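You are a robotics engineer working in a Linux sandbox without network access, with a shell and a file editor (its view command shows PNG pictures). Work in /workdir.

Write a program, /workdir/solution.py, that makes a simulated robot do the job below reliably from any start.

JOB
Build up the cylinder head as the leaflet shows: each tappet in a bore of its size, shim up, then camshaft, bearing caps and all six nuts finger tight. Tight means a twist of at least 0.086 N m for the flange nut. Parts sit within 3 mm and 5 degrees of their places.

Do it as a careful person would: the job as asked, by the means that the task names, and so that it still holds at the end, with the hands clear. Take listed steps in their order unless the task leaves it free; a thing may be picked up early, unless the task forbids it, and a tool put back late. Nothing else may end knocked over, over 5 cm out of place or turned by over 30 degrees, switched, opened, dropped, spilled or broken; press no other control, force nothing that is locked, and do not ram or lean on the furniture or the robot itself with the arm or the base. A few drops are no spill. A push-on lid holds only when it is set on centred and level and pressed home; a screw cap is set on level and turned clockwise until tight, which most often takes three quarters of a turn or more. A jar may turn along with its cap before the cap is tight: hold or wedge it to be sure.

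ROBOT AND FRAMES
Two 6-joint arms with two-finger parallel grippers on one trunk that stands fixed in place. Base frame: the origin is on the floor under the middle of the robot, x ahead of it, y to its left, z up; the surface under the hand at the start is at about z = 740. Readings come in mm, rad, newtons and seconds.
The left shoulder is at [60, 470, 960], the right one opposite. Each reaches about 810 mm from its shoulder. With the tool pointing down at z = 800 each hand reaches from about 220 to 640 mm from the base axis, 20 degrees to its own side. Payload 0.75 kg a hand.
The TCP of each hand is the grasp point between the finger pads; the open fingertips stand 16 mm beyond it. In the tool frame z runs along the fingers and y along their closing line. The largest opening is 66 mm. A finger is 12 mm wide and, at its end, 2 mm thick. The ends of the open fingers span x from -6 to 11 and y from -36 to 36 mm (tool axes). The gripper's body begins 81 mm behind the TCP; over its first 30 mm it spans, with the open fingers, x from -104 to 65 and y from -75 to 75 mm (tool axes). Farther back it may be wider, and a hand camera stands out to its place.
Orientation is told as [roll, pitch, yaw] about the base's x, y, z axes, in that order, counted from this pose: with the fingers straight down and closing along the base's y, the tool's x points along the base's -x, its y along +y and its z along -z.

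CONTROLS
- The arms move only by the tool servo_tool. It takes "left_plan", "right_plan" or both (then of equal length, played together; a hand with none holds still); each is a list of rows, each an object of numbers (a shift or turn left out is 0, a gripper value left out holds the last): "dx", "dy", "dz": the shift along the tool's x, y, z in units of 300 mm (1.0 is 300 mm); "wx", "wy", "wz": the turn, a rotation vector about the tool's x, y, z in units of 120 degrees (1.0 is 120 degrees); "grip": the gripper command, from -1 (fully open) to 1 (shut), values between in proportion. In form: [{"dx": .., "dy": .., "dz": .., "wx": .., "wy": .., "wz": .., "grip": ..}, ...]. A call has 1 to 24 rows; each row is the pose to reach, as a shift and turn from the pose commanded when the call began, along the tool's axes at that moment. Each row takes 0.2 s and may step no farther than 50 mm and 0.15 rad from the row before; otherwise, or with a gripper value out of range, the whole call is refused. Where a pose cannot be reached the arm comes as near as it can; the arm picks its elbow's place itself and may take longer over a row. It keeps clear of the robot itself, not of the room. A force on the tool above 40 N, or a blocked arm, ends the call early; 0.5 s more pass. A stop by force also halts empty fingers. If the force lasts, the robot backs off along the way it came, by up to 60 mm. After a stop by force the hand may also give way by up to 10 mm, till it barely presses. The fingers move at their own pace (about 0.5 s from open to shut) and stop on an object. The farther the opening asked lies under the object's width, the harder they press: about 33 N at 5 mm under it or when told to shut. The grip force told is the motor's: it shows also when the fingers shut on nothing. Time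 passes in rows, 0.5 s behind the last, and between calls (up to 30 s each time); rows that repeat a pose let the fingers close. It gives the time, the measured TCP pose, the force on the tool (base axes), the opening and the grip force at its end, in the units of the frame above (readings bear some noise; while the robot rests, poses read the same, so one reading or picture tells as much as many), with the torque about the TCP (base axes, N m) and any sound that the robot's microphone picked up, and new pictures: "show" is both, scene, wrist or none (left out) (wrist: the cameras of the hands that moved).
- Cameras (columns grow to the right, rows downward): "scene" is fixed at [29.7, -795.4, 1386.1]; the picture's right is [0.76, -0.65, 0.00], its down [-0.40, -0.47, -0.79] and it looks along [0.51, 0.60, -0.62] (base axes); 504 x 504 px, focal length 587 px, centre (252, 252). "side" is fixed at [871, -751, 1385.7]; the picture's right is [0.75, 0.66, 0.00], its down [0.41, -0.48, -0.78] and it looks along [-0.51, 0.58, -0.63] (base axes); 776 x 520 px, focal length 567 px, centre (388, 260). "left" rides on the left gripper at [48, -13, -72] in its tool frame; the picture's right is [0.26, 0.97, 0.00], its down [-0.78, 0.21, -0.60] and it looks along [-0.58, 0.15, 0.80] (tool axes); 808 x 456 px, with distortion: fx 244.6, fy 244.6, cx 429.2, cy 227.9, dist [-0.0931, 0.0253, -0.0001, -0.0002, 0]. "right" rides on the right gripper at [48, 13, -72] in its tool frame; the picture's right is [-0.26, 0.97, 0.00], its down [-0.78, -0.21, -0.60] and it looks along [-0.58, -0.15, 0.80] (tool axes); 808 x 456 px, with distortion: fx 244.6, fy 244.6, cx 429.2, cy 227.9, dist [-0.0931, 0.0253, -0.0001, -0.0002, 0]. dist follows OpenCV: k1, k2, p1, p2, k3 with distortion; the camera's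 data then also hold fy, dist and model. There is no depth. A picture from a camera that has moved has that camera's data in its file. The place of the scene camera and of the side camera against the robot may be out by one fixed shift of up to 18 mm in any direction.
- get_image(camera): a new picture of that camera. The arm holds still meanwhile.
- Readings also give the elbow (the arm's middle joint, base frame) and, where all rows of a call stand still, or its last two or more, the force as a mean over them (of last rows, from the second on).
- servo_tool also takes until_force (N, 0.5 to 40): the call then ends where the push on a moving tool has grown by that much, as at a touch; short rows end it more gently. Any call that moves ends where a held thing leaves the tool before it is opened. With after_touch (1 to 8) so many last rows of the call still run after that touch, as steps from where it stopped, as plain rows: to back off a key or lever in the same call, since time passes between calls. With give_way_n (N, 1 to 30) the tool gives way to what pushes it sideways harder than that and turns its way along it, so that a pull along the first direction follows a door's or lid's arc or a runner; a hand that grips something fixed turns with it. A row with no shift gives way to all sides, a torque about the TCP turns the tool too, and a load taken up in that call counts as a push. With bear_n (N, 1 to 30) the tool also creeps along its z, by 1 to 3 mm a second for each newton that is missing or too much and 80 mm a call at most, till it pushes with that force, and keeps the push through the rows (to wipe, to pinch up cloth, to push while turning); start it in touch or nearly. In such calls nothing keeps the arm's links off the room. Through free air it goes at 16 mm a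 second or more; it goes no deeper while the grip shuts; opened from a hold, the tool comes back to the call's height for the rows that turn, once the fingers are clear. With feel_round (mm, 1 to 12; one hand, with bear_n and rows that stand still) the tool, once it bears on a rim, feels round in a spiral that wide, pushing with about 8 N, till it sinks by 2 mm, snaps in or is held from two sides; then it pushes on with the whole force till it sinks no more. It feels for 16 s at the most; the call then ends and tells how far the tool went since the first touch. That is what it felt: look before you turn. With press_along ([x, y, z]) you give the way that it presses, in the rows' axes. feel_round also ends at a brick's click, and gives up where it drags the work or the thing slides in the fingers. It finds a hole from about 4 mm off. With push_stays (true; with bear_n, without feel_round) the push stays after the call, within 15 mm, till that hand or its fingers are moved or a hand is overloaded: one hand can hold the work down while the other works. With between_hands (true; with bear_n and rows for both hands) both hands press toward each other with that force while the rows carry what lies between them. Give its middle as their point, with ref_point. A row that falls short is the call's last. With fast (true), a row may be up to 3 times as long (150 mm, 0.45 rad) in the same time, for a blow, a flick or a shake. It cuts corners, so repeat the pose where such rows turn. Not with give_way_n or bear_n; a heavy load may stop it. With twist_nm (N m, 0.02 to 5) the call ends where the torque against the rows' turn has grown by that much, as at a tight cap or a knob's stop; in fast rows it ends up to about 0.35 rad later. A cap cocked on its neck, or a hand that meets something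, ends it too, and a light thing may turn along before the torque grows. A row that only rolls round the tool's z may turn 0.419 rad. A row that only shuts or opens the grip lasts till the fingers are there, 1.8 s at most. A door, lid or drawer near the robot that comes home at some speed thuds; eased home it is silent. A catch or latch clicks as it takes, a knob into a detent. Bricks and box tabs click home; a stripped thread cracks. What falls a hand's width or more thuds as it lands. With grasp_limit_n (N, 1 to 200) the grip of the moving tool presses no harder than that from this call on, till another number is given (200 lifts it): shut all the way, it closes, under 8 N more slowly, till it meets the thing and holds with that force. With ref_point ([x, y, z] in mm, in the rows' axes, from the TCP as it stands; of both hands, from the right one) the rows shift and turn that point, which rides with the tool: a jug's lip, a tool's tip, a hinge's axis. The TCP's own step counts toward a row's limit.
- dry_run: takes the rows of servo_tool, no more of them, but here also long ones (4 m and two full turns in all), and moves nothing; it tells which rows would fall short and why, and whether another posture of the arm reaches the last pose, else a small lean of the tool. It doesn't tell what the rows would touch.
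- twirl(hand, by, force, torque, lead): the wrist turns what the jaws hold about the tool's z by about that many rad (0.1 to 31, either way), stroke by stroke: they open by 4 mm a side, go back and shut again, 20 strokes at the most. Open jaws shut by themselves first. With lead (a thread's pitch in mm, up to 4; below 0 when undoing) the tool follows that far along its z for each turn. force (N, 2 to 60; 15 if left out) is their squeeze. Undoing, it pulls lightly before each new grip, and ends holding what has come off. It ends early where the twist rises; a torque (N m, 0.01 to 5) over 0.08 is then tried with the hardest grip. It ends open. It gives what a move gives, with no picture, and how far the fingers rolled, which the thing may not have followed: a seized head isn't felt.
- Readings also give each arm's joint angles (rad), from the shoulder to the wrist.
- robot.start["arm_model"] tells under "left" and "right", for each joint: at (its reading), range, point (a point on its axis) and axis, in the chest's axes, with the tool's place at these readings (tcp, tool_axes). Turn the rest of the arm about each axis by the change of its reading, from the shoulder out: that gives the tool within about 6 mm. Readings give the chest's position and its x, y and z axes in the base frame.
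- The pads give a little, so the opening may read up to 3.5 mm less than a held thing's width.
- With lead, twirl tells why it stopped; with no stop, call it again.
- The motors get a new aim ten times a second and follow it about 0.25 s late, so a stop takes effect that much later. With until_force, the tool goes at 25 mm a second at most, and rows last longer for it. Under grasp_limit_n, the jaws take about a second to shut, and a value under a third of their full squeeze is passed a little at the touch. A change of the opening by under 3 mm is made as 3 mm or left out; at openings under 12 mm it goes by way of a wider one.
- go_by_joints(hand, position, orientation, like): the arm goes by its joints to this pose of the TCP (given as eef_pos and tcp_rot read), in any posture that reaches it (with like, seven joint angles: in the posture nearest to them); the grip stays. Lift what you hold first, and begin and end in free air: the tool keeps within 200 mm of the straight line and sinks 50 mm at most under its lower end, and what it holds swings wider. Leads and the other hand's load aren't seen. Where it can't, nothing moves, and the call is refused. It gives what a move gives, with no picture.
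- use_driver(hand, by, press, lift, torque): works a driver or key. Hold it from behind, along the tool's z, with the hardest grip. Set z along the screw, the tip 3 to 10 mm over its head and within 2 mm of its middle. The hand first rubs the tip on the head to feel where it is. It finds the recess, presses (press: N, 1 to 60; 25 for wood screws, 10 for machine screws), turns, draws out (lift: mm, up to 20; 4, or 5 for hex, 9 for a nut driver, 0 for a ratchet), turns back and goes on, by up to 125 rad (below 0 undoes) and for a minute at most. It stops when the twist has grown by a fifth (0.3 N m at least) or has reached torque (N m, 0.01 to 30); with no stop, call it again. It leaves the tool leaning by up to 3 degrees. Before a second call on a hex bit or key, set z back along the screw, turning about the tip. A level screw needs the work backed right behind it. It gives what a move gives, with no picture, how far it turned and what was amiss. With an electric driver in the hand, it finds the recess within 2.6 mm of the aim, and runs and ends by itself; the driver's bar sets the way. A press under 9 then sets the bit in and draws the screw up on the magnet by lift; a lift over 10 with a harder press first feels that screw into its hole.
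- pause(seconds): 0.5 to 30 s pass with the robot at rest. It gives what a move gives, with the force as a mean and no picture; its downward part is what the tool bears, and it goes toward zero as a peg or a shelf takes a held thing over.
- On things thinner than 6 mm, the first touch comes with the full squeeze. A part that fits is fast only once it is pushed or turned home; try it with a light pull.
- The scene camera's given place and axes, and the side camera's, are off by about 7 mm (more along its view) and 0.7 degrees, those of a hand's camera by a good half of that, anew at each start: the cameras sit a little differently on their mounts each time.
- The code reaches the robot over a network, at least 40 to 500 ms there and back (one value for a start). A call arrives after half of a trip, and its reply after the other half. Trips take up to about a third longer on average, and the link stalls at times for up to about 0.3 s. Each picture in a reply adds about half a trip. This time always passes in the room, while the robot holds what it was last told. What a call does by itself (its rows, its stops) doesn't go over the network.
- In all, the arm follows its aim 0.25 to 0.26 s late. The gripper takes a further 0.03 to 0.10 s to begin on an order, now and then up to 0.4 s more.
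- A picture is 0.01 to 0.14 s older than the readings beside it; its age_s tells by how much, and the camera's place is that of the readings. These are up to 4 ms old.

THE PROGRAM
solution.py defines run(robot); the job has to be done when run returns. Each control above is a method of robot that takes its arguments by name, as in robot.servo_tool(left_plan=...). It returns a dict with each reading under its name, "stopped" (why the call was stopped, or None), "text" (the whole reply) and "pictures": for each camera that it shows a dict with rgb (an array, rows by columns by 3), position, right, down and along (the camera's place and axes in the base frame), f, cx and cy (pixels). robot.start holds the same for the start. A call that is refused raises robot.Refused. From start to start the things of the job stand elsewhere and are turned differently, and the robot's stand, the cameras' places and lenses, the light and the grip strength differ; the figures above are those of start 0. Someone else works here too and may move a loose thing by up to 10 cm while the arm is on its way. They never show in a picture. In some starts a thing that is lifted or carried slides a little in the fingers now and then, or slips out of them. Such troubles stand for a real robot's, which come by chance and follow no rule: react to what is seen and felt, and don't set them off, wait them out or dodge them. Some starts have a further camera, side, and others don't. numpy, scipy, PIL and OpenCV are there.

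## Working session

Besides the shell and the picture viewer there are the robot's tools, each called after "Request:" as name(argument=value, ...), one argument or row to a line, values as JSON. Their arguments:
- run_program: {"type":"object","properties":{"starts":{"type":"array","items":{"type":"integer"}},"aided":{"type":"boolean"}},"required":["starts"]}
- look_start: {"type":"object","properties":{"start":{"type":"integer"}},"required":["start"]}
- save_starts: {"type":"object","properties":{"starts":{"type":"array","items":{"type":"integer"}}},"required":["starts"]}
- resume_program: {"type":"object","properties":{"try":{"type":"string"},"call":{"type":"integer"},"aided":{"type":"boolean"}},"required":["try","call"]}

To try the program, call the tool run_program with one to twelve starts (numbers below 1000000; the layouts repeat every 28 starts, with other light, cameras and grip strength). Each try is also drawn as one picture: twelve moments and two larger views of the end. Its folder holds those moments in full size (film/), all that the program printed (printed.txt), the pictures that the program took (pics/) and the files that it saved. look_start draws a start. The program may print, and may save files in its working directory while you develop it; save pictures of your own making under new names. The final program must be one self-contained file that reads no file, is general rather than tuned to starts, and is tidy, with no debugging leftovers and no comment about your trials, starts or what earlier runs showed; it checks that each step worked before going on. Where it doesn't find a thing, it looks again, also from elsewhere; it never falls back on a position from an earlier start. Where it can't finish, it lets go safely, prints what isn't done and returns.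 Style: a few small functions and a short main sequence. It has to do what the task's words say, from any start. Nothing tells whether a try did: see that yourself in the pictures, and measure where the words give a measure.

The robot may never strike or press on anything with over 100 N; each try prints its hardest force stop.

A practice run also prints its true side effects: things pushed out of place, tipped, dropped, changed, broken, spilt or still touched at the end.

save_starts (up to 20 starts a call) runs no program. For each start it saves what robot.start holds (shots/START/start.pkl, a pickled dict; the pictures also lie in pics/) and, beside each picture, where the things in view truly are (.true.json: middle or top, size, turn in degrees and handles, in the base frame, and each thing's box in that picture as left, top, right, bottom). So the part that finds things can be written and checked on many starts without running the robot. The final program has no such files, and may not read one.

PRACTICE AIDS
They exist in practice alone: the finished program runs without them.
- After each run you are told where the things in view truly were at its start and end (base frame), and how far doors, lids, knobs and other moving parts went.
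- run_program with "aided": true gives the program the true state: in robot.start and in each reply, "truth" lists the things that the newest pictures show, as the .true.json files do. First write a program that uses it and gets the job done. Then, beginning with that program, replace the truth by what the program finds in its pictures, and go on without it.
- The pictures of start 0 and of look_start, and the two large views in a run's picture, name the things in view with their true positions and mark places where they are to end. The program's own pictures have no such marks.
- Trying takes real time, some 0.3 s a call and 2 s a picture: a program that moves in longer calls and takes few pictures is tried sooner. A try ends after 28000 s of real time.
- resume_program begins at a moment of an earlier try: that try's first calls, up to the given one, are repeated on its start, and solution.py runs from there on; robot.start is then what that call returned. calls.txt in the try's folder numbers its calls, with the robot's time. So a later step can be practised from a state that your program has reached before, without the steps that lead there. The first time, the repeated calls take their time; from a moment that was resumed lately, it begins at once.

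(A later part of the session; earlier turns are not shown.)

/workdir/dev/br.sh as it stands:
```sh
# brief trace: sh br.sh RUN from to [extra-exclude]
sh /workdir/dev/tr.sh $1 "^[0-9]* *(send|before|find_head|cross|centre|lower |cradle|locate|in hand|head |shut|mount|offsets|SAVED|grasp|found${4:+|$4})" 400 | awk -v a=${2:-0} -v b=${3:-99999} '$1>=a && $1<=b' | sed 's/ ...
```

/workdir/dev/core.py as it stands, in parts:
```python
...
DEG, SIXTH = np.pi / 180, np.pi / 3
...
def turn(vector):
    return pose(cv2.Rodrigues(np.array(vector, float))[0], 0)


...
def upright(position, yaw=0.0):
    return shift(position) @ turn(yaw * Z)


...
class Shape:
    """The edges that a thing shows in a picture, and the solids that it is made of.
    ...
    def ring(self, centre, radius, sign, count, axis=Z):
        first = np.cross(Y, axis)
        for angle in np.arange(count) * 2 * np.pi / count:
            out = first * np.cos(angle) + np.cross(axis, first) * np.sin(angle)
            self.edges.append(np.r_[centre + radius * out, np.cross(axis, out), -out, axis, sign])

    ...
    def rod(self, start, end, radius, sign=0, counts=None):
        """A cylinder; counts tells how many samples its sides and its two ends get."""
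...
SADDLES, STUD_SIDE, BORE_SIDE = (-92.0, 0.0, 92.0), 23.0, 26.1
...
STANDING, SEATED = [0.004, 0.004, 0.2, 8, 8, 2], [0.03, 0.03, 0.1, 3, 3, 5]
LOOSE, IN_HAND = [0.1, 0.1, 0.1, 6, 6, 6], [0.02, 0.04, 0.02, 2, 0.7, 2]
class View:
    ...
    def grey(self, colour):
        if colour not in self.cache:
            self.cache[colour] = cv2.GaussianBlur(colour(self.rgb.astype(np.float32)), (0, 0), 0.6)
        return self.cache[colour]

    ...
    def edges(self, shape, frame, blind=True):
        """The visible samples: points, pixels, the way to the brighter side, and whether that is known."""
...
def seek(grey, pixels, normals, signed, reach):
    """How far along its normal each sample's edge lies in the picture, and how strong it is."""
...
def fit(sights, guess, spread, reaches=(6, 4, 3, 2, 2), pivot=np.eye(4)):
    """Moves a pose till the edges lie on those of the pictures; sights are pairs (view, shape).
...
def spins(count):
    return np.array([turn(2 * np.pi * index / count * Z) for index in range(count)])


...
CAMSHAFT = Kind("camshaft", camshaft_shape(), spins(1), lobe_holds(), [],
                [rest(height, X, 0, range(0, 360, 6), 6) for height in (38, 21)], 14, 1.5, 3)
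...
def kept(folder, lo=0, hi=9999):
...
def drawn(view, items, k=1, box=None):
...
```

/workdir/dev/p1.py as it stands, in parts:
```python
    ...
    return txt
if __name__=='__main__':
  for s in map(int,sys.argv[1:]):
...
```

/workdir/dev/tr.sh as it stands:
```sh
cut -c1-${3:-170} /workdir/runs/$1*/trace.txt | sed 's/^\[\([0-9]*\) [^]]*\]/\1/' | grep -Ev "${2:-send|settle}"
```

Request:
run_program(
  starts=[1,4,21,23,25,9],
  aided=true,
)

```text
start 1: the program ran to its end; ended at 395 s after 156 calls; force stops 0; side effects: none; picture: runs/026_start1/film.png
truly, at the start (base frame, mm): large tappet middle [408.0, 280.0, 757.0], turned -100.0 degrees; small tappet middle [396.0, 211.0, 757.0], turned -100.0 degrees; large tappet middle [335.0, 222.0, 757.0], turned -100.0 degrees; small tappet middle [469.0, 269.0, 757.0], turned -100.0 degrees; large tappet middle [347.0, 291.0, 757.0], turned -100.0 degrees; small tappet middle [457.0, 200.0, 757.0], turned -100.0 degrees; camshaft middle [543.0, -148.0, 763.0], turned -94.0 degrees; bearing cap middle [450.0, -435.0, 754.0], turned -118.0 degrees; bearing cap middle [422.0, -486.0, 754.0], turned -118.0 degrees; bearing cap middle [395.0, -537.0, 754.0], turned -118.0 degrees; flange nut middle [380.0, -397.0, 750.0], turned -118.0 degrees; flange nut middle [340.0, -375.0, 750.0], turned -118.0 degrees; flange nut middle [353.0, -448.0, 750.0], turned -118.0 degrees; flange nut middle [312.0, -426.0, 750.0], turned -118.0 degrees; flange nut middle [325.0, -499.0, 750.0], turned -118.0 degrees; flange nut middle [285.0, -478.0, 750.0], turned -118.0 degrees
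truly, at the end (base frame, mm): large tappet middle [408.0, 280.0, 757.0], turned -100.0 degrees; small tappet middle [396.0, 211.0, 757.0], turned -100.0 degrees; large tappet middle [335.0, 222.0, 757.0], turned -100.0 degrees; small tappet middle [469.0, 269.0, 757.0], turned -100.0 degrees; large tappet middle [347.0, 291.0, 757.0], turned -100.0 degrees; small tappet middle [457.0, 200.0, 757.0], turned -100.0 degrees; camshaft middle [400.0, -92.0, 842.0], turned -90.0 degrees; bearing cap middle [450.0, -435.0, 754.0], turned -118.0 degrees; bearing cap middle [422.0, -486.0, 754.0], turned -118.0 degrees; bearing cap middle [395.0, -537.0, 754.0], turned -118.0 degrees; flange nut middle [380.0, -397.0, 750.0], turned -118.0 degrees; flange nut middle [340.0, -375.0, 750.0], turned -118.0 degrees; flange nut middle [353.0, -448.0, 750.0], turned -118.0 degrees; flange nut middle [312.0, -426.0, 750.0], turned -118.0 degrees; flange nut middle [325.0, -499.0, 750.0], turned -118.0 degrees; flange nut middle [285.0, -478.0, 750.0], turned -118.0 degrees

start 4: the program crashed; ended at 1023 s after 298 calls; force stops 1, the hardest at 50 N; side effects: none; picture: runs/026_start4/film.png
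truly, at the start (base frame, mm): large tappet middle [489.0, 311.0, 757.0], turned -124.0 degrees; small tappet middle [450.0, 253.0, 757.0], turned -124.0 degrees; large tappet middle [398.0, 288.0, 757.0], turned -124.0 degrees; small tappet middle [540.0, 277.0, 757.0], turned -124.0 degrees; large tappet middle [438.0, 346.0, 757.0], turned -124.0 degrees; small tappet middle [501.0, 219.0, 757.0], turned -124.0 degrees; camshaft middle [455.0, -244.0, 763.0], turned 175.0 degrees; bearing cap middle [528.0, -318.0, 754.0], turned -97.0 degrees; bearing cap middle [521.0, -375.0, 754.0], turned -97.0 degrees; bearing cap middle [513.0, -433.0, 754.0], turned -97.0 degrees; flange nut middle [450.0, -307.0, 750.0], turned -97.0 degrees; flange nut middle [404.0, -301.0, 750.0], turned -97.0 degrees; flange nut middle [442.0, -365.0, 750.0], turned -97.0 degrees; flange nut middle [397.0, -359.0, 750.0], turned -97.0 degrees; flange nut middle [435.0, -422.0, 750.0], turned -97.0 degrees; flange nut middle [389.0, -417.0, 750.0], turned -97.0 degrees
truly, at the end (base frame, mm): large tappet middle [489.0, 311.0, 757.0], turned -124.0 degrees; small tappet middle [450.0, 253.0, 757.0], turned -124.0 degrees; large tappet middle [398.0, 288.0, 757.0], turned -124.0 degrees; small tappet middle [540.0, 277.0, 757.0], turned -124.0 degrees; large tappet middle [438.0, 346.0, 757.0], turned -124.0 degrees; small tappet middle [501.0, 219.0, 757.0], turned -124.0 degrees; camshaft middle [266.0, -26.0, 793.0], turned -97.0 degrees; bearing cap middle [528.0, -318.0, 754.0], turned -97.0 degrees; bearing cap middle [521.0, -375.0, 754.0], turned -97.0 degrees; bearing cap middle [513.0, -433.0, 754.0], turned -97.0 degrees; flange nut middle [450.0, -307.0, 750.0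], turned -97.0 degrees; flange nut middle [404.0, -301.0, 750.0], turned -97.0 degrees; flange nut middle [442.0, -365.0, 750.0], turned -97.0 degrees; flange nut middle [397.0, -359.0, 750.0], turned -97.0 degrees; flange nut middle [435.0, -422.0, 750.0], turned -97.0 degrees; flange nut middle [389.0, -417.0, 750.0], turned -97.0 degrees
Traceback (most recent call last):
  File "solution.py", line 1555, in run
    job.persist(5,job.fill,SEATS[6])
    ~~~~~~~~~~~^^^^^^^^^^^^^^^^^^^^^
  File "solution.py", line 1428, in persist
    return step(*arguments)
  File "solution.py", line 1395, in fill
    self.current = self.transfer(seat)
                   ~~~~~~~~~~~~~^^^^^^
  File "solution.py", line 1364, in transfer
    part = self.next_part(seat)
  File "solution.py", line 1387, in next_part
    raise Missing(f"no further {seat.kind.name} was found")
<run_path>.Missing: no further camshaft was found

start 21: the program ran to its end; ended at 255 s after 117 calls; force stops 0; side effects: none; picture: runs/026_start21/film.png
truly, at the start (base frame, mm): large tappet middle [633.0, 400.0, 757.0], turned -96.0 degrees; small tappet middle [625.0, 331.0, 757.0], turned -96.0 degrees; large tappet middle [564.0, 338.0, 757.0], turned -96.0 degrees; small tappet middle [695.0, 393.0, 757.0], turned -96.0 degrees; large tappet middle [572.0, 407.0, 757.0], turned -96.0 degrees; small tappet middle [687.0, 324.0, 757.0], turned -96.0 degrees; camshaft middle [464.0, 7.0, 780.0], turned -91.0 degrees; bearing cap middle [610.0, -254.0, 754.0], turned -101.0 degrees; bearing cap middle [599.0, -311.0, 754.0], turned -101.0 degrees; bearing cap middle [588.0, -368.0, 754.0], turned -101.0 degrees; flange nut middle [533.0, -239.0, 750.0], turned -101.0 degrees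; flange nut middle [488.0, -230.0, 750.0], turned -101.0 degrees; flange nut middle [522.0, -296.0, 750.0], turned -101.0 degrees; flange nut middle [477.0, -287.0, 750.0], turned -101.0 degrees; flange nut middle [511.0, -353.0, 750.0], turned -101.0 degrees; flange nut middle [466.0, -344.0, 750.0], turned -101.0 degrees
truly, at the end (base frame, mm): large tappet middle [633.0, 400.0, 757.0], turned -96.0 degrees; small tappet middle [625.0, 331.0, 757.0], turned -96.0 degrees; large tappet middle [564.0, 338.0, 757.0], turned -96.0 degrees; small tappet middle [695.0, 393.0, 757.0], turned -96.0 degrees; large tappet middle [572.0, 407.0, 757.0], turned -96.0 degrees; small tappet middle [687.0, 324.0, 757.0], turned -96.0 degrees; camshaft middle [600.0, 58.0, 842.0], turned -90.0 degrees; bearing cap middle [610.0, -254.0, 754.0], turned -101.0 degrees; bearing cap middle [599.0, -311.0, 754.0], turned -101.0 degrees; bearing cap middle [588.0, -368.0, 754.0], turned -101.0 degrees; flange nut middle [533.0, -239.0, 750.0], turned -101.0 degrees; flange nut middle [488.0, -230.0, 750.0], turned -101.0 degrees; flange nut middle [522.0, -296.0, 750.0], turned -101.0 degrees; flange nut middle [477.0, -287.0, 750.0], turned -101.0 degrees; flange nut middle [511.0, -353.0, 750.0], turned -101.0 degrees; flange nut middle [466.0, -344.0, 750.0], turned -101.0 degrees

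start 23: the program ran to its end; ended at 175 s after 86 calls; force stops 0; side effects: none; picture: runs/026_start23/film.png
truly, at the start (base frame, mm): large tappet middle [658.0, 279.0, 757.0], turned -128.0 degrees; small tappet middle [615.0, 224.0, 757.0], turned -128.0 degrees; large tappet middle [566.0, 262.0, 757.0], turned -128.0 degrees; small tappet middle [707.0, 241.0, 757.0], turned -128.0 degrees; large tappet middle [609.0, 317.0, 757.0], turned -128.0 degrees; small tappet middle [664.0, 186.0, 757.0], turned -128.0 degrees; camshaft middle [434.0, -86.0, 780.0], turned -92.0 degrees; bearing cap middle [647.0, -371.0, 754.0], turned -102.0 degrees; bearing cap middle [634.0, -427.0, 754.0], turned -102.0 degrees; bearing cap middle [622.0, -484.0, 754.0], turned -102.0 degrees; flange nut middle [570.0, -354.0, 750.0], turned -102.0 degrees; flange nut middle [525.0, -344.0, 750.0], turned -102.0 degrees; flange nut middle [557.0, -410.0, 750.0], turned -102.0 degrees; flange nut middle [512.0, -400.0, 750.0], turned -102.0 degrees; flange nut middle [545.0, -467.0, 750.0], turned -102.0 degrees; flange nut middle [500.0, -457.0, 750.0], turned -102.0 degrees
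truly, at the end (base frame, mm): large tappet middle [658.0, 279.0, 757.0], turned -128.0 degrees; small tappet middle [615.0, 224.0, 757.0], turned -128.0 degrees; large tappet middle [566.0, 262.0, 757.0], turned -128.0 degrees; small tappet middle [707.0, 241.0, 757.0], turned -128.0 degrees; large tappet middle [609.0, 317.0, 757.0], turned -128.0 degrees; small tappet middle [664.0, 186.0, 757.0], turned -128.0 degrees; camshaft middle [600.0, -42.0, 842.0], turned -90.0 degrees; bearing cap middle [647.0, -371.0, 754.0], turned -102.0 degrees; bearing cap middle [634.0, -427.0, 754.0], turned -102.0 degrees; bearing cap middle [622.0, -484.0, 754.0], turned -102.0 degrees; flange nut middle [570.0, -354.0, 750.0], turned -102.0 degrees; flange nut middle [525.0, -344.0, 750.0], turned -102.0 degrees; flange nut middle [557.0, -410.0, 750.0], turned -102.0 degrees; flange nut middle [512.0, -400.0, 750.0], turned -102.0 degrees; flange nut middle [545.0, -467.0, 750.0], turned -102.0 degrees; flange nut middle [500.0, -457.0, 750.0], turned -102.0 degrees

start 25: the program ran to its end; ended at 168 s after 82 calls; force stops 0; side effects: none; picture: runs/026_start25/film.png
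truly, at the start (base frame, mm): large tappet middle [635.0, 384.0, 757.0], turned -94.0 degrees; small tappet middle [630.0, 314.0, 757.0], turned -94.0 degrees; large tappet middle [568.0, 318.0, 757.0], turned -94.0 degrees; small tappet middle [696.0, 380.0, 757.0], turned -94.0 degrees; large tappet middle [573.0, 388.0, 757.0], turned -94.0 degrees; small tappet middle [692.0, 310.0, 757.0], turned -94.0 degrees; camshaft middle [428.0, 4.0, 780.0], turned -92.0 degrees; bearing cap middle [679.0, -292.0, 754.0], turned -105.0 degrees; bearing cap middle [663.0, -348.0, 754.0], turned -105.0 degrees; bearing cap middle [648.0, -404.0, 754.0], turned -105.0 degrees; flange nut middle [602.0, -271.0, 750.0], turned -105.0 degrees; flange nut middle [558.0, -259.0, 750.0], turned -105.0 degrees; flange nut middle [587.0, -327.0, 750.0], turned -105.0 degrees; flange nut middle [543.0, -315.0, 750.0], turned -105.0 degrees; flange nut middle [571.0, -383.0, 750.0], turned -105.0 degrees; flange nut middle [527.0, -371.0, 750.0], turned -105.0 degrees
truly, at the end (base frame, mm): large tappet middle [635.0, 384.0, 757.0], turned -94.0 degrees; small tappet middle [630.0, 314.0, 757.0], turned -94.0 degrees; large tappet middle [568.0, 318.0, 757.0], turned -94.0 degrees; small tappet middle [696.0, 380.0, 757.0], turned -94.0 degrees; large tappet middle [573.0, 388.0, 757.0], turned -94.0 degrees; small tappet middle [692.0, 310.0, 757.0], turned -94.0 degrees; camshaft middle [600.0, 9.0, 842.0], turned -90.0 degrees; bearing cap middle [679.0, -292.0, 754.0], turned -105.0 degrees; bearing cap middle [663.0, -348.0, 754.0], turned -105.0 degrees; bearing cap middle [648.0, -404.0, 754.0], turned -105.0 degrees; flange nut middle [602.0, -271.0, 750.0], turned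 -105.0 degrees; flange nut middle [558.0, -259.0, 750.0], turned -105.0 degrees; flange nut middle [587.0, -327.0, 750.0], turned -105.0 degrees; flange nut middle [543.0, -315.0, 750.0], turned -105.0 degrees; flange nut middle [571.0, -383.0, 750.0], turned -105.0 degrees; flange nut middle [527.0, -371.0, 750.0], turned -105.0 degrees

start 9: the program ran to its end; ended at 172 s after 81 calls; force stops 0; side effects: none; picture: runs/026_start9/film.png
truly, at the start (base frame, mm): large tappet middle [499.0, 229.0, 757.0], turned -121.0 degrees; small tappet middle [463.0, 169.0, 757.0], turned -121.0 degrees; large tappet middle [409.0, 201.0, 757.0], turned -121.0 degrees; small tappet middle [552.0, 197.0, 757.0], turned -121.0 degrees; large tappet middle [446.0, 261.0, 757.0], turned -121.0 degrees; small tappet middle [516.0, 137.0, 757.0], turned -121.0 degrees; camshaft middle [274.0, -62.0, 780.0], turned -93.0 degrees; bearing cap middle [444.0, -397.0, 754.0], turned -103.0 degrees; bearing cap middle [431.0, -453.0, 754.0], turned -103.0 degrees; bearing cap middle [418.0, -510.0, 754.0], turned -103.0 degrees; flange nut middle [367.0, -379.0, 750.0], turned -103.0 degrees; flange nut middle [322.0, -369.0, 750.0], turned -103.0 degrees; flange nut middle [354.0, -436.0, 750.0], turned -103.0 degrees; flange nut middle [309.0, -425.0, 750.0], turned -103.0 degrees; flange nut middle [341.0, -492.0, 750.0], turned -103.0 degrees; flange nut middle [296.0, -482.0, 750.0], turned -103.0 degrees
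truly, at the end (base frame, mm): large tappet middle [499.0, 229.0, 757.0], turned -121.0 degrees; small tappet middle [463.0, 169.0, 757.0], turned -121.0 degrees; large tappet middle [409.0, 201.0, 757.0], turned -121.0 degrees; small tappet middle [552.0, 197.0, 757.0], turned -121.0 degrees; large tappet middle [446.0, 261.0, 757.0], turned -121.0 degrees; small tappet middle [516.0, 137.0, 757.0], turned -121.0 degrees; camshaft middle [450.0, -92.0, 842.0], turned -90.0 degrees; bearing cap middle [444.0, -397.0, 754.0], turned -103.0 degrees; bearing cap middle [431.0, -453.0, 754.0], turned -103.0 degrees; bearing cap middle [418.0, -510.0, 754.0], turned -103.0 degrees; flange nut middle [367.0, -379.0, 750.0], turned -103.0 degrees; flange nut middle [322.0, -369.0, 750.0], turned -103.0 degrees; flange nut middle [354.0, -436.0, 750.0], turned -103.0 degrees; flange nut middle [309.0, -425.0, 750.0], turned -103.0 degrees; flange nut middle [341.0, -492.0, 750.0], turned -103.0 degrees; flange nut middle [296.0, -482.0, 750.0], turned -103.0 degrees
```

```bash
cd /workdir; for s in 1 4 21 23 25 9; do echo "== $s"; sh dev/br.sh 026_start$s 0 999 | cut -c1-130; grep "found camshaft" runs/026_start$s/trace.txt | cut -c1-170; done
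```

```text
== 1
103 PLAN camshaft [539.4 -163.7 760.5] right 5.64 tilt -175
122 STOP seat [396.8 -108.2 842] lean 120.0 hand 20.59
124 !! stopped the arm was blocked
124 TROUBLE the arm was blocked
126 !! stopped the arm was blocked
126 TROUBLE the arm was blocked
128 !! stopped the arm was blocked
128 TROUBLE the arm was blocked
130 TROUBLE it found no way there; nothing moved
133 PLAN camshaft [498 -555.7 952.1] right 5.54 tilt -165
133 STOP seat [396.8 -108.2 842] lean 120.0 hand 20.59
152 lowered [0.2 -0 0.3 -0.7 -0.2 0.1]
155 inspect (118, 0.59) [-2.8 -0.2 -0.1 -0.3 0.3 -0.4] T[400, -92, 842] 113
155 END
[103 251s c102] found camshaft (243, 0.77) [98.1 90.6 48.5 539.4 -163.7 760.5] TRUE [543.0, -148.0, 763.0] yaw -94.0 tilt 123 off [-2.3  4.5 -1.7]
== 4
77 PLAN camshaft [429.7 -245.6 761.1] right 4.77 tilt -10
95 STOP relay [280.1 -20.5 778.6] lean 0.02 hand 22.28
120 lowered [-2.2 -0 0.1 1.1 -0.5 1]
122 PLAN camshaft [280.7 -19.4 779.6] left 2.96 tilt 15
142 STOP seat [445 -13 842.6] lean 0.0 hand 17.96
146 TROUBLE the camshaft has slid in the fingers
147 PLAN camshaft [444.8 -9.7 880.2] left 1.3 tilt 5
147 STOP relay [280.1 -20.5 778.6] lean 0.02 hand 20.75
149 !! stopped the force on the tool passed its limit at 50 N (the readings are from after the stop)
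149 TROUBLE the force on the tool passed its limit at 50 N (the readings are from after the stop)
152 PLAN camshaft [415.4 75.9 870.9] left 1.26 tilt 5
152 STOP relay [280.1 -20.5 778.6] lean 0.02 hand 20.75
159 TROUBLE the camshaft has slid in the fingers
160 PLAN camshaft [282.8 -18.6 808.5] left 2.91 tilt -30
160 STOP relay [280.1 -20.5 778.6] lean 10.01 hand 26.48
181 lowered [-2.9 0.2 -0.1 -1.2 0.1 1.4]
183 PLAN camshaft [280.3 -21.7 780] left 1.86 tilt 15
201 STOP seat [445 -13 842.6] lean 0.0 hand 15.0
202 !! stopped the held thing left the tool
202 TROUBLE the held thing left the tool
203 LOST camshaft [304.3 -57.4 866.1] T[266, -26, 793] 87
297 TROUBLE no further camshaft was found
[77 195s c104] found camshaft (152, 0.68) [-33.2 -1.3 -6.7 429.7 -245.6 761.1] TRUE [455.0, -244.0, 763.0] yaw 175.0 tilt 34 off [-5.2 -3.7 -0.8]
== 21
43 PLAN camshaft [467.7 -8.2 780.7] right 9.49 tilt 5
58 !! stopped the held thing left the tool
58 TROUBLE the held thing left the tool
59 LOST camshaft [472.2 -3.6 819.1] T[468, 8, 780] 19
64 PLAN camshaft [472.2 -8 778.8] left 2.47 tilt 30
79 STOP seat [604.2 42.9 842.7] lean 0.0 hand 35.53
114 lowered [0 -0.8 0.3 2.1 0.6 -0.2]
117 inspect (140, 0.71) [-3.8 -0.4 0.1 0.5 0.3 1.2] T[600, 58, 842] 6
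117 END
[38 66s c16] found camshaft (177, 0.75) [-0.6 0.6 -90.1 467.7 -8.2 780.7] TRUE [464.0, 7.0, 780.0] yaw -91.0 tilt 0 off [  3.5 -35.4   0.7]
[64 150s c63] found camshaft (156, 0.81) [16.7 16.3 87 472.2 -8 778.8] TRUE [468.0, 8.0, 780.0] yaw -92.0 tilt 19 off [ 4.7  4.2 -1.2]
== 23
40 PLAN camshaft [434.6 -108.8 780.1] right 3.34 tilt 10
58 STOP seat [601.8 -63.4 846.1] lean 0.0 hand 31.47
83 lowered [-1.8 -1.9 -0.5 0.9 0.3 1.2]
86 inspect (90, 0.59) [-4.5 1.1 -0.5 -1 0.3 1.4] T[600, -42, 842] 7
86 END
[38 66s c16] found camshaft (215, 0.71) [-0.6 -0.2 87.6 434.6 -108.8 780.1] TRUE [434.0, -86.0, 780.0] yaw -92.0 tilt 0 off [ 1.3 -2.6  0. ]
== 25
41 PLAN camshaft [431.1 -14.3 781.2] left 4.04 tilt 20
68 STOP seat [604.4 -10.9 845.9] lean 0.0 hand 35.53
79 lowered [2.2 -1 0.1 1.5 0.9 -1.8]
82 inspect (116, 0.64) [3.2 -0.3 0.3 1.3 0.4 1.1] T[600, 9, 842] 12
82 END
[38 62s c16] found camshaft (193, 0.74) [-0.2 -0.6 87.7 431.1 -14.3 781.2] TRUE [428.0, 4.0, 780.0] yaw -92.0 tilt 0 off [3.7 1.9 1.3]
== 9
42 PLAN camshaft [272 -77 779.5] right 2.74 tilt 10
60 STOP seat [449.9 -103.7 845] lean 0.0 hand 22.27
78 lowered [-0.7 0.2 -0 -0 0.5 -1.6]
81 inspect (125, 0.57) [-1.3 0.1 0.1 -0.3 -0 0] T[450, -92, 842] 3
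81 END
[38 66s c16] found camshaft (187, 0.78) [-0.6 -1.1 87.4 272 -77 779.5] TRUE [274.0, -62.0, 780.0] yaw -93.0 tilt 0 off [-1.2  5.2 -0.4]
```

```bash
cd /workdir; cat > dev/dt.sh <<'EOF'
# detailed trace: sh dt.sh RUN from to [exclude]
sh /workdir/dev/tr.sh $1 "${4:-xxxx}" 400 | awk -v a=$2 -v b=$3 '$1>=a && $1<=b' | sed 's/  */ /g; s/send \(.\)[a-z]* /\1/; s/\.0\([],]\)/\1/g; s/stopped in row.*hand): //; s/; the commanded.*//; s/, / /g' | cut -c1-135
EOF
sh dev/dt.sh 026_start1 118 137; echo; sh dev/dt.sh 026_start4 137 160
```

```text
118 locate (91 0.49) [-0.3 0.5 0.3 0.1 -0.5 0.5]
118 grasp error [-0 -0.2 0.2 -1.1 0 -0.4] TRUE [543 -148 763] yaw -94.0 tilt 123 off [-3.1 4.4 -2. ]
119 r3 at [538.2 -137.1 770] e [5 -11 -0 -2 -5 7] q [615 863 1218 -71 784 -875] w 33.6 F [1.3 -0.1 6.3] 
119 shut 33.6 31.8
120 r1 at [537.3 -137.1 771.6] e [0 -56 -19 -5 -7 1] q [615 862 1212 -64 798 -879] w 33.6 F [-0.9 -1.7 -9.8] 
121 r6 at [548.7 -127.8 805.2] e [-1 -58 -24 2 -1 -7] q [616 863 1086 -53 932 -890] w 33.6 F [-4.4 -3.5 -10.6] 
122 in hand (99 0.54) [0.3 0.3 -0.2 1.1 -0.2 0.5] w 33.6
122 STOP seat [396.8 -108.2 842] lean 120.0 hand 20.59
123 r9 at [560.3 -118.6 857] e [-0 -58 -18 -1 -3 -2] q [616 861 908 -42 1113 -906] w 33.6 F [-6.4 -3.8 -11] 
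124 !! stopped the arm was blocked
124 r24 at [431.4 -518.7 870.2] e [1 -160 6 -1 18 2] q [-136 847 1156 1 2080 -1573] w 33.6 F [-7.5 1.2 -8.2] the arm was blocked
124 TROUBLE the arm was blocked
126 !! stopped the arm was blocked
126 r7 at [436.3 -519.2 891.5] e [1 -140 -7 -4 32 -1] q [-136 837 1103 1 2151 -1577] w 33.6 F [2.9 0.2 -7.5] the arm was blocked
126 TROUBLE the arm was blocked
128 !! stopped the arm was blocked
128 r7 at [446.2 -520.3 903.9] e [-0 -138 -18 -4 2 1] q [-136 833 1045 1 2176 -1585] w 33.6 F [0.3 0.6 -6.4] the arm was blocked
128 TROUBLE the arm was blocked
130 r7 at [483.4 -524.9 930.9] e [-0 -48 -17 -5 4 -7] q [-136 833 859 1 2174 -1585] w 33.6 F [1.5 -0.1 -11.1] 
130 TROUBLE it found no way there; nothing moved
132 r7 at [515.5 -529.9 968.7] e [-1 -47 -1 3 -2 -3] q [-135 830 662 -8 2180 -1591] w 33.6 F [-4.2 0.3 -13.1] 
133 PLAN camshaft [498 -555.7 952.1] right 5.54 tilt -165
133 STOP seat [396.8 -108.2 842] lean 120.0 hand 20.59
134 r9 at [542.7 -534 987.8] e [0 -14 -32 -6 14 -4] q [-136 866 483 -11 2164 -1601] w 33.6 F [-14.3 2.8 -13.2] 
135 r24 at [350.4 -508.8 872.9] e [-0 -59 1 -1 18 -0] q [-135 758 1507 1 2080 -1570] w 33.6 F [7.9 -1 -14.7] 
136 r24 at [273.9 -500.1 948.5] e [1 -55 7 0 16 2] q [-137 405 1862 -0 2082 -1573] w 33.6 F [7.4 -0.4 -13] 
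136 cross right 1040 [393.6 -81.2 888.1]
137 r8 at [292.2 -503.2 1007.1] e [-1 -53 -12 -2 16 -4] q [-136 247 1748 -8 2162 -1582] w 33.6 F [1.6 1 -13.6] 

137 l2 at [279 7.2 786.6] e [-3 -9 -4 -2 -0 -4] q [-1044 692 1503 -287 814 730] w 40.0 F [2 -2.7 1.7] 
137 lower [-0.5 0.7 -0.1] push 0.43 0
138 locate (131 0.57) [-1.4 0.2 0 0.1 -0 0.1]
138 grasp error [-1.1 -0.4 0.1 -0.7 0.7 0] TRUE [285 0 780] yaw -90.0 tilt 6 off [-4.4 0.2 0.1]
139 l3 at [279.3 7.3 786.6] e [-3 -9 -4 -2 -1 -4] q [-1043 692 1502 -287 814 731] w 35.9 F [-1.5 3 3.8] 
139 shut 35.9 35.35
140 l1 at [281.2 5.7 789.7] e [1 -47 -18 -5 5 4] q [-1044 689 1495 -276 817 720] w 33.7 F [-1.2 4.1 -10.3] 
141 l6 at [291.8 -12.4 824.7] e [0 -52 -22 2 4 -11] q [-1045 689 1359 -241 949 678] w 33.7 F [-3.2 3.2 -11.1] 
142 in hand (103 0.43) [1.9 0.2 -0.7 -0.4 1.7 -3.5] w 33.7
142 STOP seat [445 -13 842.6] lean 0.0 hand 17.96
142 cross left 940 [447.5 14 889.7]
143 l10 at [309.3 -39.5 940.1] e [-0 -56 -19 -3 -2 -8] q [-1044 690 953 -188 1347 575] w 33.7 F [-2.5 4.9 -11.9] 
144 l7 at [428.4 37.3 938.7] e [-0 -28 -20 -15 1 -1] q [-757 830 711 -291 1579 803] w 33.7 F [-7.2 5.7 -9] 
145 l6 at [447.2 17.4 890.2] e [-2 -16 -42 -14 13 -8] q [-760 1033 486 -291 1597 790] w 33.7 F [-11.6 11.5 -9.1] 
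146 in hand (111 0.48) [4.7 0.3 -1.4 -0.3 1.6 -3.8] w 33.7
146 TROUBLE the camshaft has slid in the fingers
147 PLAN camshaft [444.8 -9.7 880.2] left 1.3 tilt 5
147 STOP relay [280.1 -20.5 778.6] lean 0.02 hand 20.75
148 l9 at [438.8 27.3 911.6] e [-0 -72 -55 -13 23 -5] q [-760 1047 384 -289 1739 738] w 33.7 F [13.8 -13.1 -10.5] 
149 !! stopped the force on the tool passed its limit at 50 N (the readings are from after the stop)
149 l24 at [450.4 67.8 888.7] e [396 -31 357 251 414 635] q [-706 1030 494 -251 1764 935] w 34.5 F [1.6 -3.9 -3.7] the force on the too
149 TROUBLE the force on the tool passed its limit at 50 N (the readings are from after the stop)
151 l7 at [444.2 76.6 932.3] e [-2 -53 -22 -15 12 1] q [-704 1029 351 -255 1930 878] w 34.1 F [3.9 -2.3 -12.6] 
152 PLAN camshaft [415.4 75.9 870.9] left 1.26 tilt 5
152 STOP relay [280.1 -20.5 778.6] lean 0.02 hand 20.75
153 l9 at [424.8 99.9 936.4] e [-1 -23 -19 -9 7 -4] q [-698 947 516 -248 1974 865] w 33.7 F [-11.8 9.7 -11.5] 
154 l24 at [274.6 284.3 843.1] e [0 -61 3 -1 14 4] q [-698 870 1495 1 2084 1566] w 33.7 F [6.7 -5.2 -13.9] 
155 l24 at [238 314.8 906.2] e [0 -52 2 -1 16 4] q [-699 609 1756 1 2082 1566] w 33.7 F [6 -4.5 -14.1] 
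155 cross left 1040 [283.1 6.7 813.4]
156 l12 at [254.2 298.8 990.9] e [1 -53 -16 -3 18 -1] q [-699 352 1654 -11 2160 1547] w 33.7 F [1.3 0.2 -14.2] 
157 l9 at [284.1 7.3 1039] e [-0 -21 -21 -19 -8 -0] q [-992 513 944 -311 1610 537] w 33.7 F [-5.6 9.2 -12.4] 
158 l23 at [284.1 8.2 812.9] e [2 -18 -8 -19 -0 16] q [-991 695 1410 -380 1002 780] w 33.9 F [0.5 -0.6 -5.9] 
159 in hand (131 0.56) [1.6 15.1 -0.1 0.6 -0.1 -1.7] w 33.9
159 TROUBLE the camshaft has slid in the fingers
160 PLAN camshaft [282.8 -18.6 808.5] left 2.91 tilt -30
160 STOP relay [280.1 -20.5 778.6] lean 10.01 hand 26.48
160 cross left 860 [285.5 4.2 813.6]
```

```bash
cd /workdir; sh dev/dt.sh 026_start4 195 203 "lower"; for s in 1 4 21 23 25 9; do echo "== $s"; sh dev/dt.sh 026_start$s 0 999 | grep -E "shut|in hand|STOP" | cut -c1-80| sed 's/ in hand//'; done
```

```text
195 l2 at [278.6 5.8 788.8] e [-1 -3 -2 -6 -3 5] q [-1057 679 1517 -252 785 709] w 41.6 F [0.5 0.2 2.5] 
196 l2 at [279 6.3 785.5] e [3 -5 -3 -7 -5 4] q [-1056 687 1514 -252 786 716] w 41.6 F [-0.5 1 2.2] 
197 locate (130 0.58) [-1.2 -0.1 0 0.2 0.1 -0.4]
197 grasp error [-4.7 -0.3 0.9 -0.8 0.2 -0.3] TRUE [285 -1 780] yaw -90.0 tilt 0 off [-4.3 0.3 -0.3]
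198 l3 at [279 6.2 785] e [2 -6 -3 -3 -3 -2] q [-1055 688 1515 -256 784 722] w 37.4 F [0.4 1.9 4.2] 
198 shut 37.4 37.08
199 l1 at [280.5 6.6 786.2] e [-0 -49 -21 -6 3 -0] q [-1055 687 1511 -245 790 715] w 37.4 F [-1.7 3.2 -11.1] 
200 l6 at [291.1 -10.9 819.3] e [-0 -52 -28 1 8 -7] q [-1055 687 1379 -211 919 673] w 37.2 F [0 0.9 -12.3] 
201 in hand (127 0.56) [3.7 0.3 -0.8 0.8 0.5 0.7] w 37.2
201 STOP seat [445 -13 842.6] lean 0.0 hand 15.0
201 cross left 940 [444.1 14.1 885.6]
202 !! stopped the held thing left the tool
202 l11 at [303.6 -30.4 871.5] e [-0 -46 -274 19 261 -56] q [-1054 678 1208 -181 1077 626] w 0.0 F [2.6 -4.4 -0.1] the held thing left 
202 TROUBLE the held thing left the tool
203 LOST camshaft [304.3 -57.4 866.1] TRUE [266 -26 793] yaw -97.0 tilt 87 off [ 38.8 -11.3 73.1]
== 1
119 shut 33.6 31.8
122 (99 0.54) [0.3 0.3 -0.2 1.1 -0.2 0.5] w 33.6
122 STOP seat [396.8 -108.2 842] lean 120.0 hand 20.59
133 STOP seat [396.8 -108.2 842] lean 120.0 hand 20.59
140 (88 0.48) [0.3 0.2 -0.2 1 -0.1 0.5] w 33.6
142 (92 0.52) [-0.1 0.3 -0.1 1 0 0.4] w 33.6
144 (81 0.47) [-0 0.2 -0.1 1 -0 0.5] w 33.6
152 (87 0.55) [-0.2 0.4 -0.1 1 0.1 0.4] w 33.6
== 4
92 shut 34.1 33.22
95 (141 0.68) [0.5 -0.5 0.3 0.1 0.5 -0.4] w 33.9
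95 STOP relay [280.1 -20.5 778.6] lean 0.02 hand 22.28
100 (132 0.64) [0.6 -0.5 0.3 0.2 0.5 -0.5] w 33.9
102 (138 0.67) [1 -0.6 0.3 0.2 0.3 -0.4] w 33.9
120 (120 0.61) [1.3 2.8 -0.1 0.3 0.3 0.3] w 33.7
139 shut 35.9 35.35
142 (103 0.43) [1.9 0.2 -0.7 -0.4 1.7 -3.5] w 33.7
142 STOP seat [445 -13 842.6] lean 0.0 hand 17.96
146 (111 0.48) [4.7 0.3 -1.4 -0.3 1.6 -3.8] w 33.7
147 STOP relay [280.1 -20.5 778.6] lean 0.02 hand 20.75
152 STOP relay [280.1 -20.5 778.6] lean 0.02 hand 20.75
159 (131 0.56) [1.6 15.1 -0.1 0.6 -0.1 -1.7] w 33.9
160 STOP relay [280.1 -20.5 778.6] lean 10.01 hand 26.48
164 (141 0.6) [3.6 -0.2 0.1 -0 -0.2 0] w 33.7
166 (138 0.59) [4.9 -0.3 0.1 -0 -0.1 0.1] w 33.7
181 (128 0.57) [5 -3.3 0.4 0.3 0 -0.1] w 33.7
198 shut 37.4 37.08
201 (127 0.56) [3.7 0.3 -0.8 0.8 0.5 0.7] w 37.2
201 STOP seat [445 -13 842.6] lean 0.0 hand 15.0
== 21
56 shut 38.2 37.08
76 shut 39.8 39.14
79 (105 0.61) [0.2 0.3 -0.1 0.6 0.5 -0.4] w 39.8
79 STOP seat [604.2 42.9 842.7] lean 0.0 hand 35.53
83 (102 0.59) [0.2 0.1 -0.1 0.5 0.5 -0.3] w 39.8
85 (83 0.48) [-0.1 0.2 -0.1 0.6 0.3 -0.6] w 39.8
87 (94 0.56) [-0.2 -0.1 0.4 -0.2 0.8 0.8] w 39.8
114 (59 0.61) [-0 -1.4 0.6 -0.4 1.1 1.7] w 39.8
== 23
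55 shut 40.0 39.4
58 (72 0.4) [0.5 -1.5 -0.2 -0.2 -0.6 0.4] w 40.0
58 STOP seat [601.8 -63.4 846.1] lean 0.0 hand 31.47
62 (81 0.45) [0.8 -1.6 -0.1 -0.3 -0.4 0.6] w 40.0
64 (70 0.45) [0.6 -1.6 -0.3 -0.3 -0.5 0.7] w 40.0
66 (73 0.47) [0.8 -1.6 -0.2 -0.4 -0.6 0.7] w 40.0
83 (63 0.42) [-0 -1 -0.6 -0.6 -0.4 2.4] w 40.3
== 25
65 shut 40.0 39.4
68 (107 0.57) [-0.9 -1.1 -0.3 -0 0.6 -0.8] w 40.0
68 STOP seat [604.4 -10.9 845.9] lean 0.0 hand 35.53
72 (109 0.58) [-2.2 -1.1 0.4 -0.4 0.6 -1] w 40.0
74 (94 0.54) [-3.5 -1 0.8 -0.2 0.4 -1.1] w 40.0
76 (84 0.51) [-4.4 -1.1 1.1 -0.2 0.6 -1] w 40.0
79 (70 0.53) [-4 -1.3 1.1 -0.4 0.6 -0.9] w 40.0
== 9
57 shut 34.3 33.22
60 (96 0.47) [-1.2 -0.9 0.4 -0.7 -0.4 -0.7] w 33.6
60 STOP seat [449.9 -103.7 845] lean 0.0 hand 22.27
64 (101 0.5) [-2 -1 0.6 -0.8 -0.3 -0.6] w 33.6
66 (89 0.44) [-2 -0.6 0.6 -0.5 -0.3 -1] w 33.6
68 (99 0.49) [-1.8 -0.5 0.6 -0.5 -0.3 -1] w 33.6
78 (97 0.49) [-2.2 -0.6 0.7 -0.5 -0.3 -1] w 33.6
```

```bash
cd /workdir/dev; cat > ../tmp/v1.py <<'EOF'
from core import *
v=[v for v in kept('../runs/026_start21',0,40) if v.info['tag']=='survey'][0]
F=upright([467.7,-8.2,780.7],90*DEG)
ms=[fit([(v,CAMSHAFT.shape)],F@s,SEATED) for s in spins(2)];print([m[:2] for m in ms])
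ims=[drawn(v,[(CAMSHAFT.shape,m.frame)],2,(F[:3,3],160)) for m in ms]
cv2.imwrite('../tmp/z.png',np.hstack(ims))
EOF
PYTHONPATH=. python3 ../tmp/v1.py
```

```text
Traceback (most recent call last):
  File "/workdir/dev/../tmp/v1.py", line 1, in <module>
    from core import *
  File "/workdir/dev/core.py", line 11, in <module>
    import cv2
ModuleNotFoundError: No module named 'cv2'
```

View /workdir/tmp/z.png

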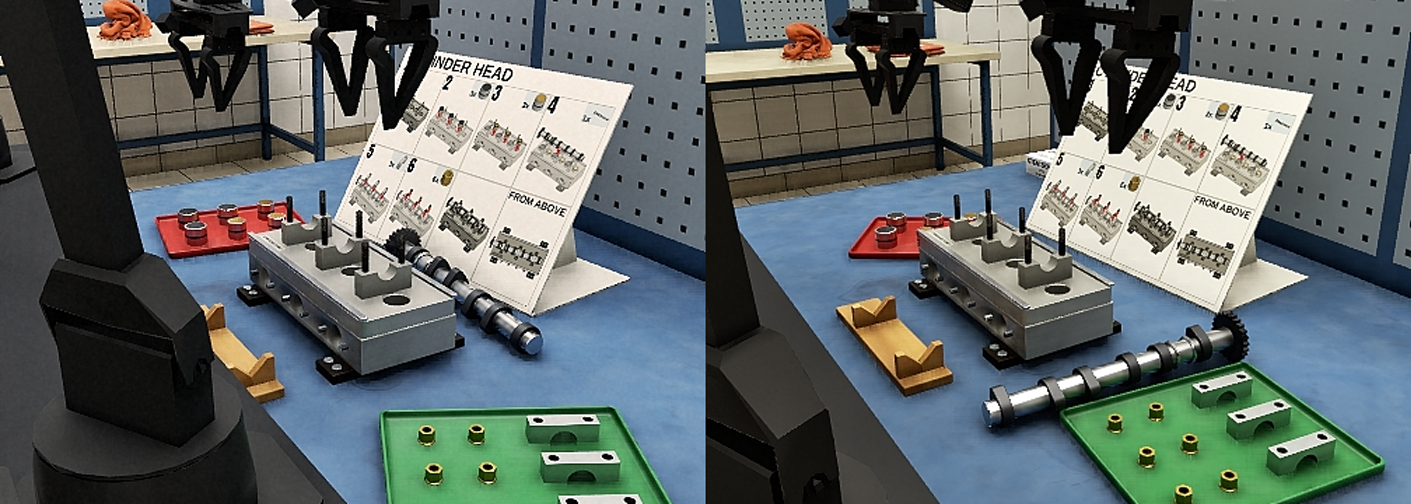

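```bash
cd /workdir/dev; cat > py <<'EOF'
#!/bin/sh
cd /workdir/dev; PYTHONPATH=/workdir/dev:$PYTHONPATH exec python3 "$@"
EOF
chmod +x py; ./py ../tmp/v1.py
```

```text
[(np.int64(183), np.float64(0.6512455516014235)), (np.int64(176), np.float64(0.7457627118644068))]
```

View /workdir/tmp/z.png

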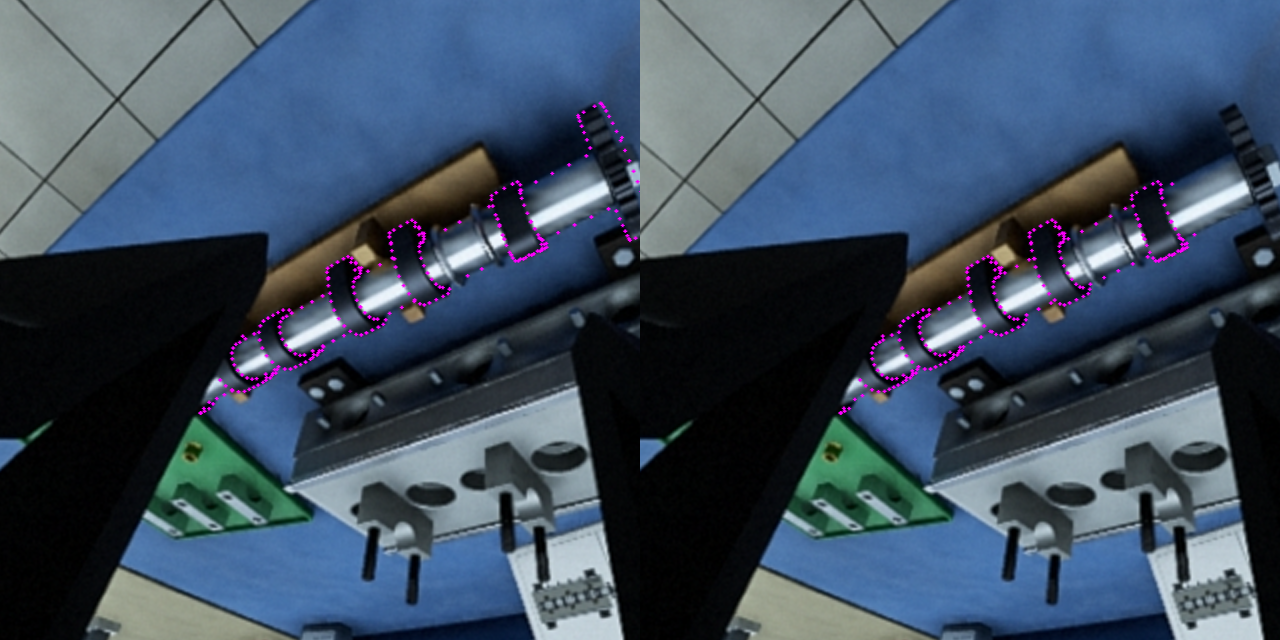

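```bash
cd /workdir/dev; cat > m5.py <<'EOF'
from core import *
import pickle
P=dict(shaft=12,base=15.9,nose=6.2,out=17.3,half=6,s0=157.7,s1=167,sr=28,cr=15.5,ch=1.5,cx=11,side=26.1)
def model(p):
    shape = Shape(shade)
    shape.rod(-133.3 * X, 173.7 * X, p['shaft'], 0, (40, 0, 0))
    lobes = [saddle + way * p['side'] for saddle in SADDLES for way in (-1, 1)]
    for lobe, roll in zip(lobes, (0, 120, 120, -120, -120, 0)):
        nose = turn(roll * DEG * X)[:3, 2]
        for out, radius, count in ((0, p['base'], 10), (p['out']/2, (p['base']+p['nose'])/2, 8), (p['out'], p['nose'], 6)):
            shape.rod((lobe - p['half']) * X + out * nose, (lobe + p['half']) * X + out * nose, radius, -1, (3, count, count))
        for way in (-1, 1):
            shape.ring((lobe + p['half'] * way) * X, p['shaft'], 1, 20, way * X)
    for collar in (92-p['cx'], 92+p['cx']):
        shape.rod((collar - p['ch']) * X, (collar + p['ch']) * X, p['cr'],0,(0,10,10))
    shape.rod(p['s0'] * X, p['s1'] * X, p['sr'], -1, (2, 20, 20))
    return shape
V=[]
for s in(1,4,21,23,25,9):
    vs=[v for v in kept('../runs/026_start%d'%s) if v.info['tag'] in('locate','inspect') and not(s==21 and v.info['call']<60)]
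    for v in vs[:2]+vs[-1:]:
        v.blinds=v.blinds[:2];v.F=v.info['frame'];V.append(v)
def score(p,keep=False):
    sh=model(p);t=0
    for v in V:
        m=fit([(v,sh)],v.F,LOOSE,(4,3,2,2))
        pts,pix,n,sg=v.edges(sh,m.frame);g,st=seek(v.grey(shade),pix,n,sg,3)
        t+=np.mean((st>6)*np.exp(-g**2/1.5))
        if keep: v.F=m.frame
    return t/len(V)
if __name__=='__main__':
  b=score(P,True);print(len(V),b)
  for step in(1,.5,.5,.25):
    for k in P:
        if k=='side': continue
        for d in(step,-step):
            while True:
                q={**P,k:P[k]+d*(1 if k[0]=='s' and k!='shaft' or k in('out',) else .5)};s=score(q)
                if s>b+2e-4: P,b=q,s
                else: break
    b=score(P,True);print(round(b,3),{k:round(v,2) for k,v in P.items()},flush=True)
  pickle.dump(P,open('../tmp/camP.pkl','wb'))
  cv2.imwrite('../tmp/z.png',np.vstack([drawn(v,[(model(P),v.F)],2)[:620] for v in(V[9],V[13])]))
EOF
time ./py m5.py
```

```text
18 0.5621519935588349
0.576 {'shaft': 11.5, 'base': 16.4, 'nose': 6.2, 'out': 17.3, 'half': 6, 's0': 158.7, 's1': 164, 'sr': 28, 'cr': 15.0, 'ch': 1.0, 'cx': 11, 'side': 26.1}
0.629 {'shaft': 12.0, 'base': 16.4, 'nose': 6.45, 'out': 16.8, 'half': 6, 's0': 158.7, 's1': 164, 'sr': 28, 'cr': 15.5, 'ch': 1.25, 'cx': 11, 'side': 26.1}
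0.634 {'shaft': 12.0, 'base': 16.4, 'nose': 6.7, 'out': 16.3, 'half': 6, 's0': 160.2, 's1': 164, 'sr': 28, 'cr': 15.5, 'ch': 1.25, 'cx': 11, 'side': 26.1}
0.638 {'shaft': 12.0, 'base': 16.4, 'nose': 6.95, 'out': 16.3, 'half': 6, 's0': 160.2, 's1': 163.75, 'sr': 28, 'cr': 15.5, 'ch': 1.12, 'cx': 11, 'side': 26.1}
real	1m41.555s
user	1m41.592s
sys	0m0.112s
```

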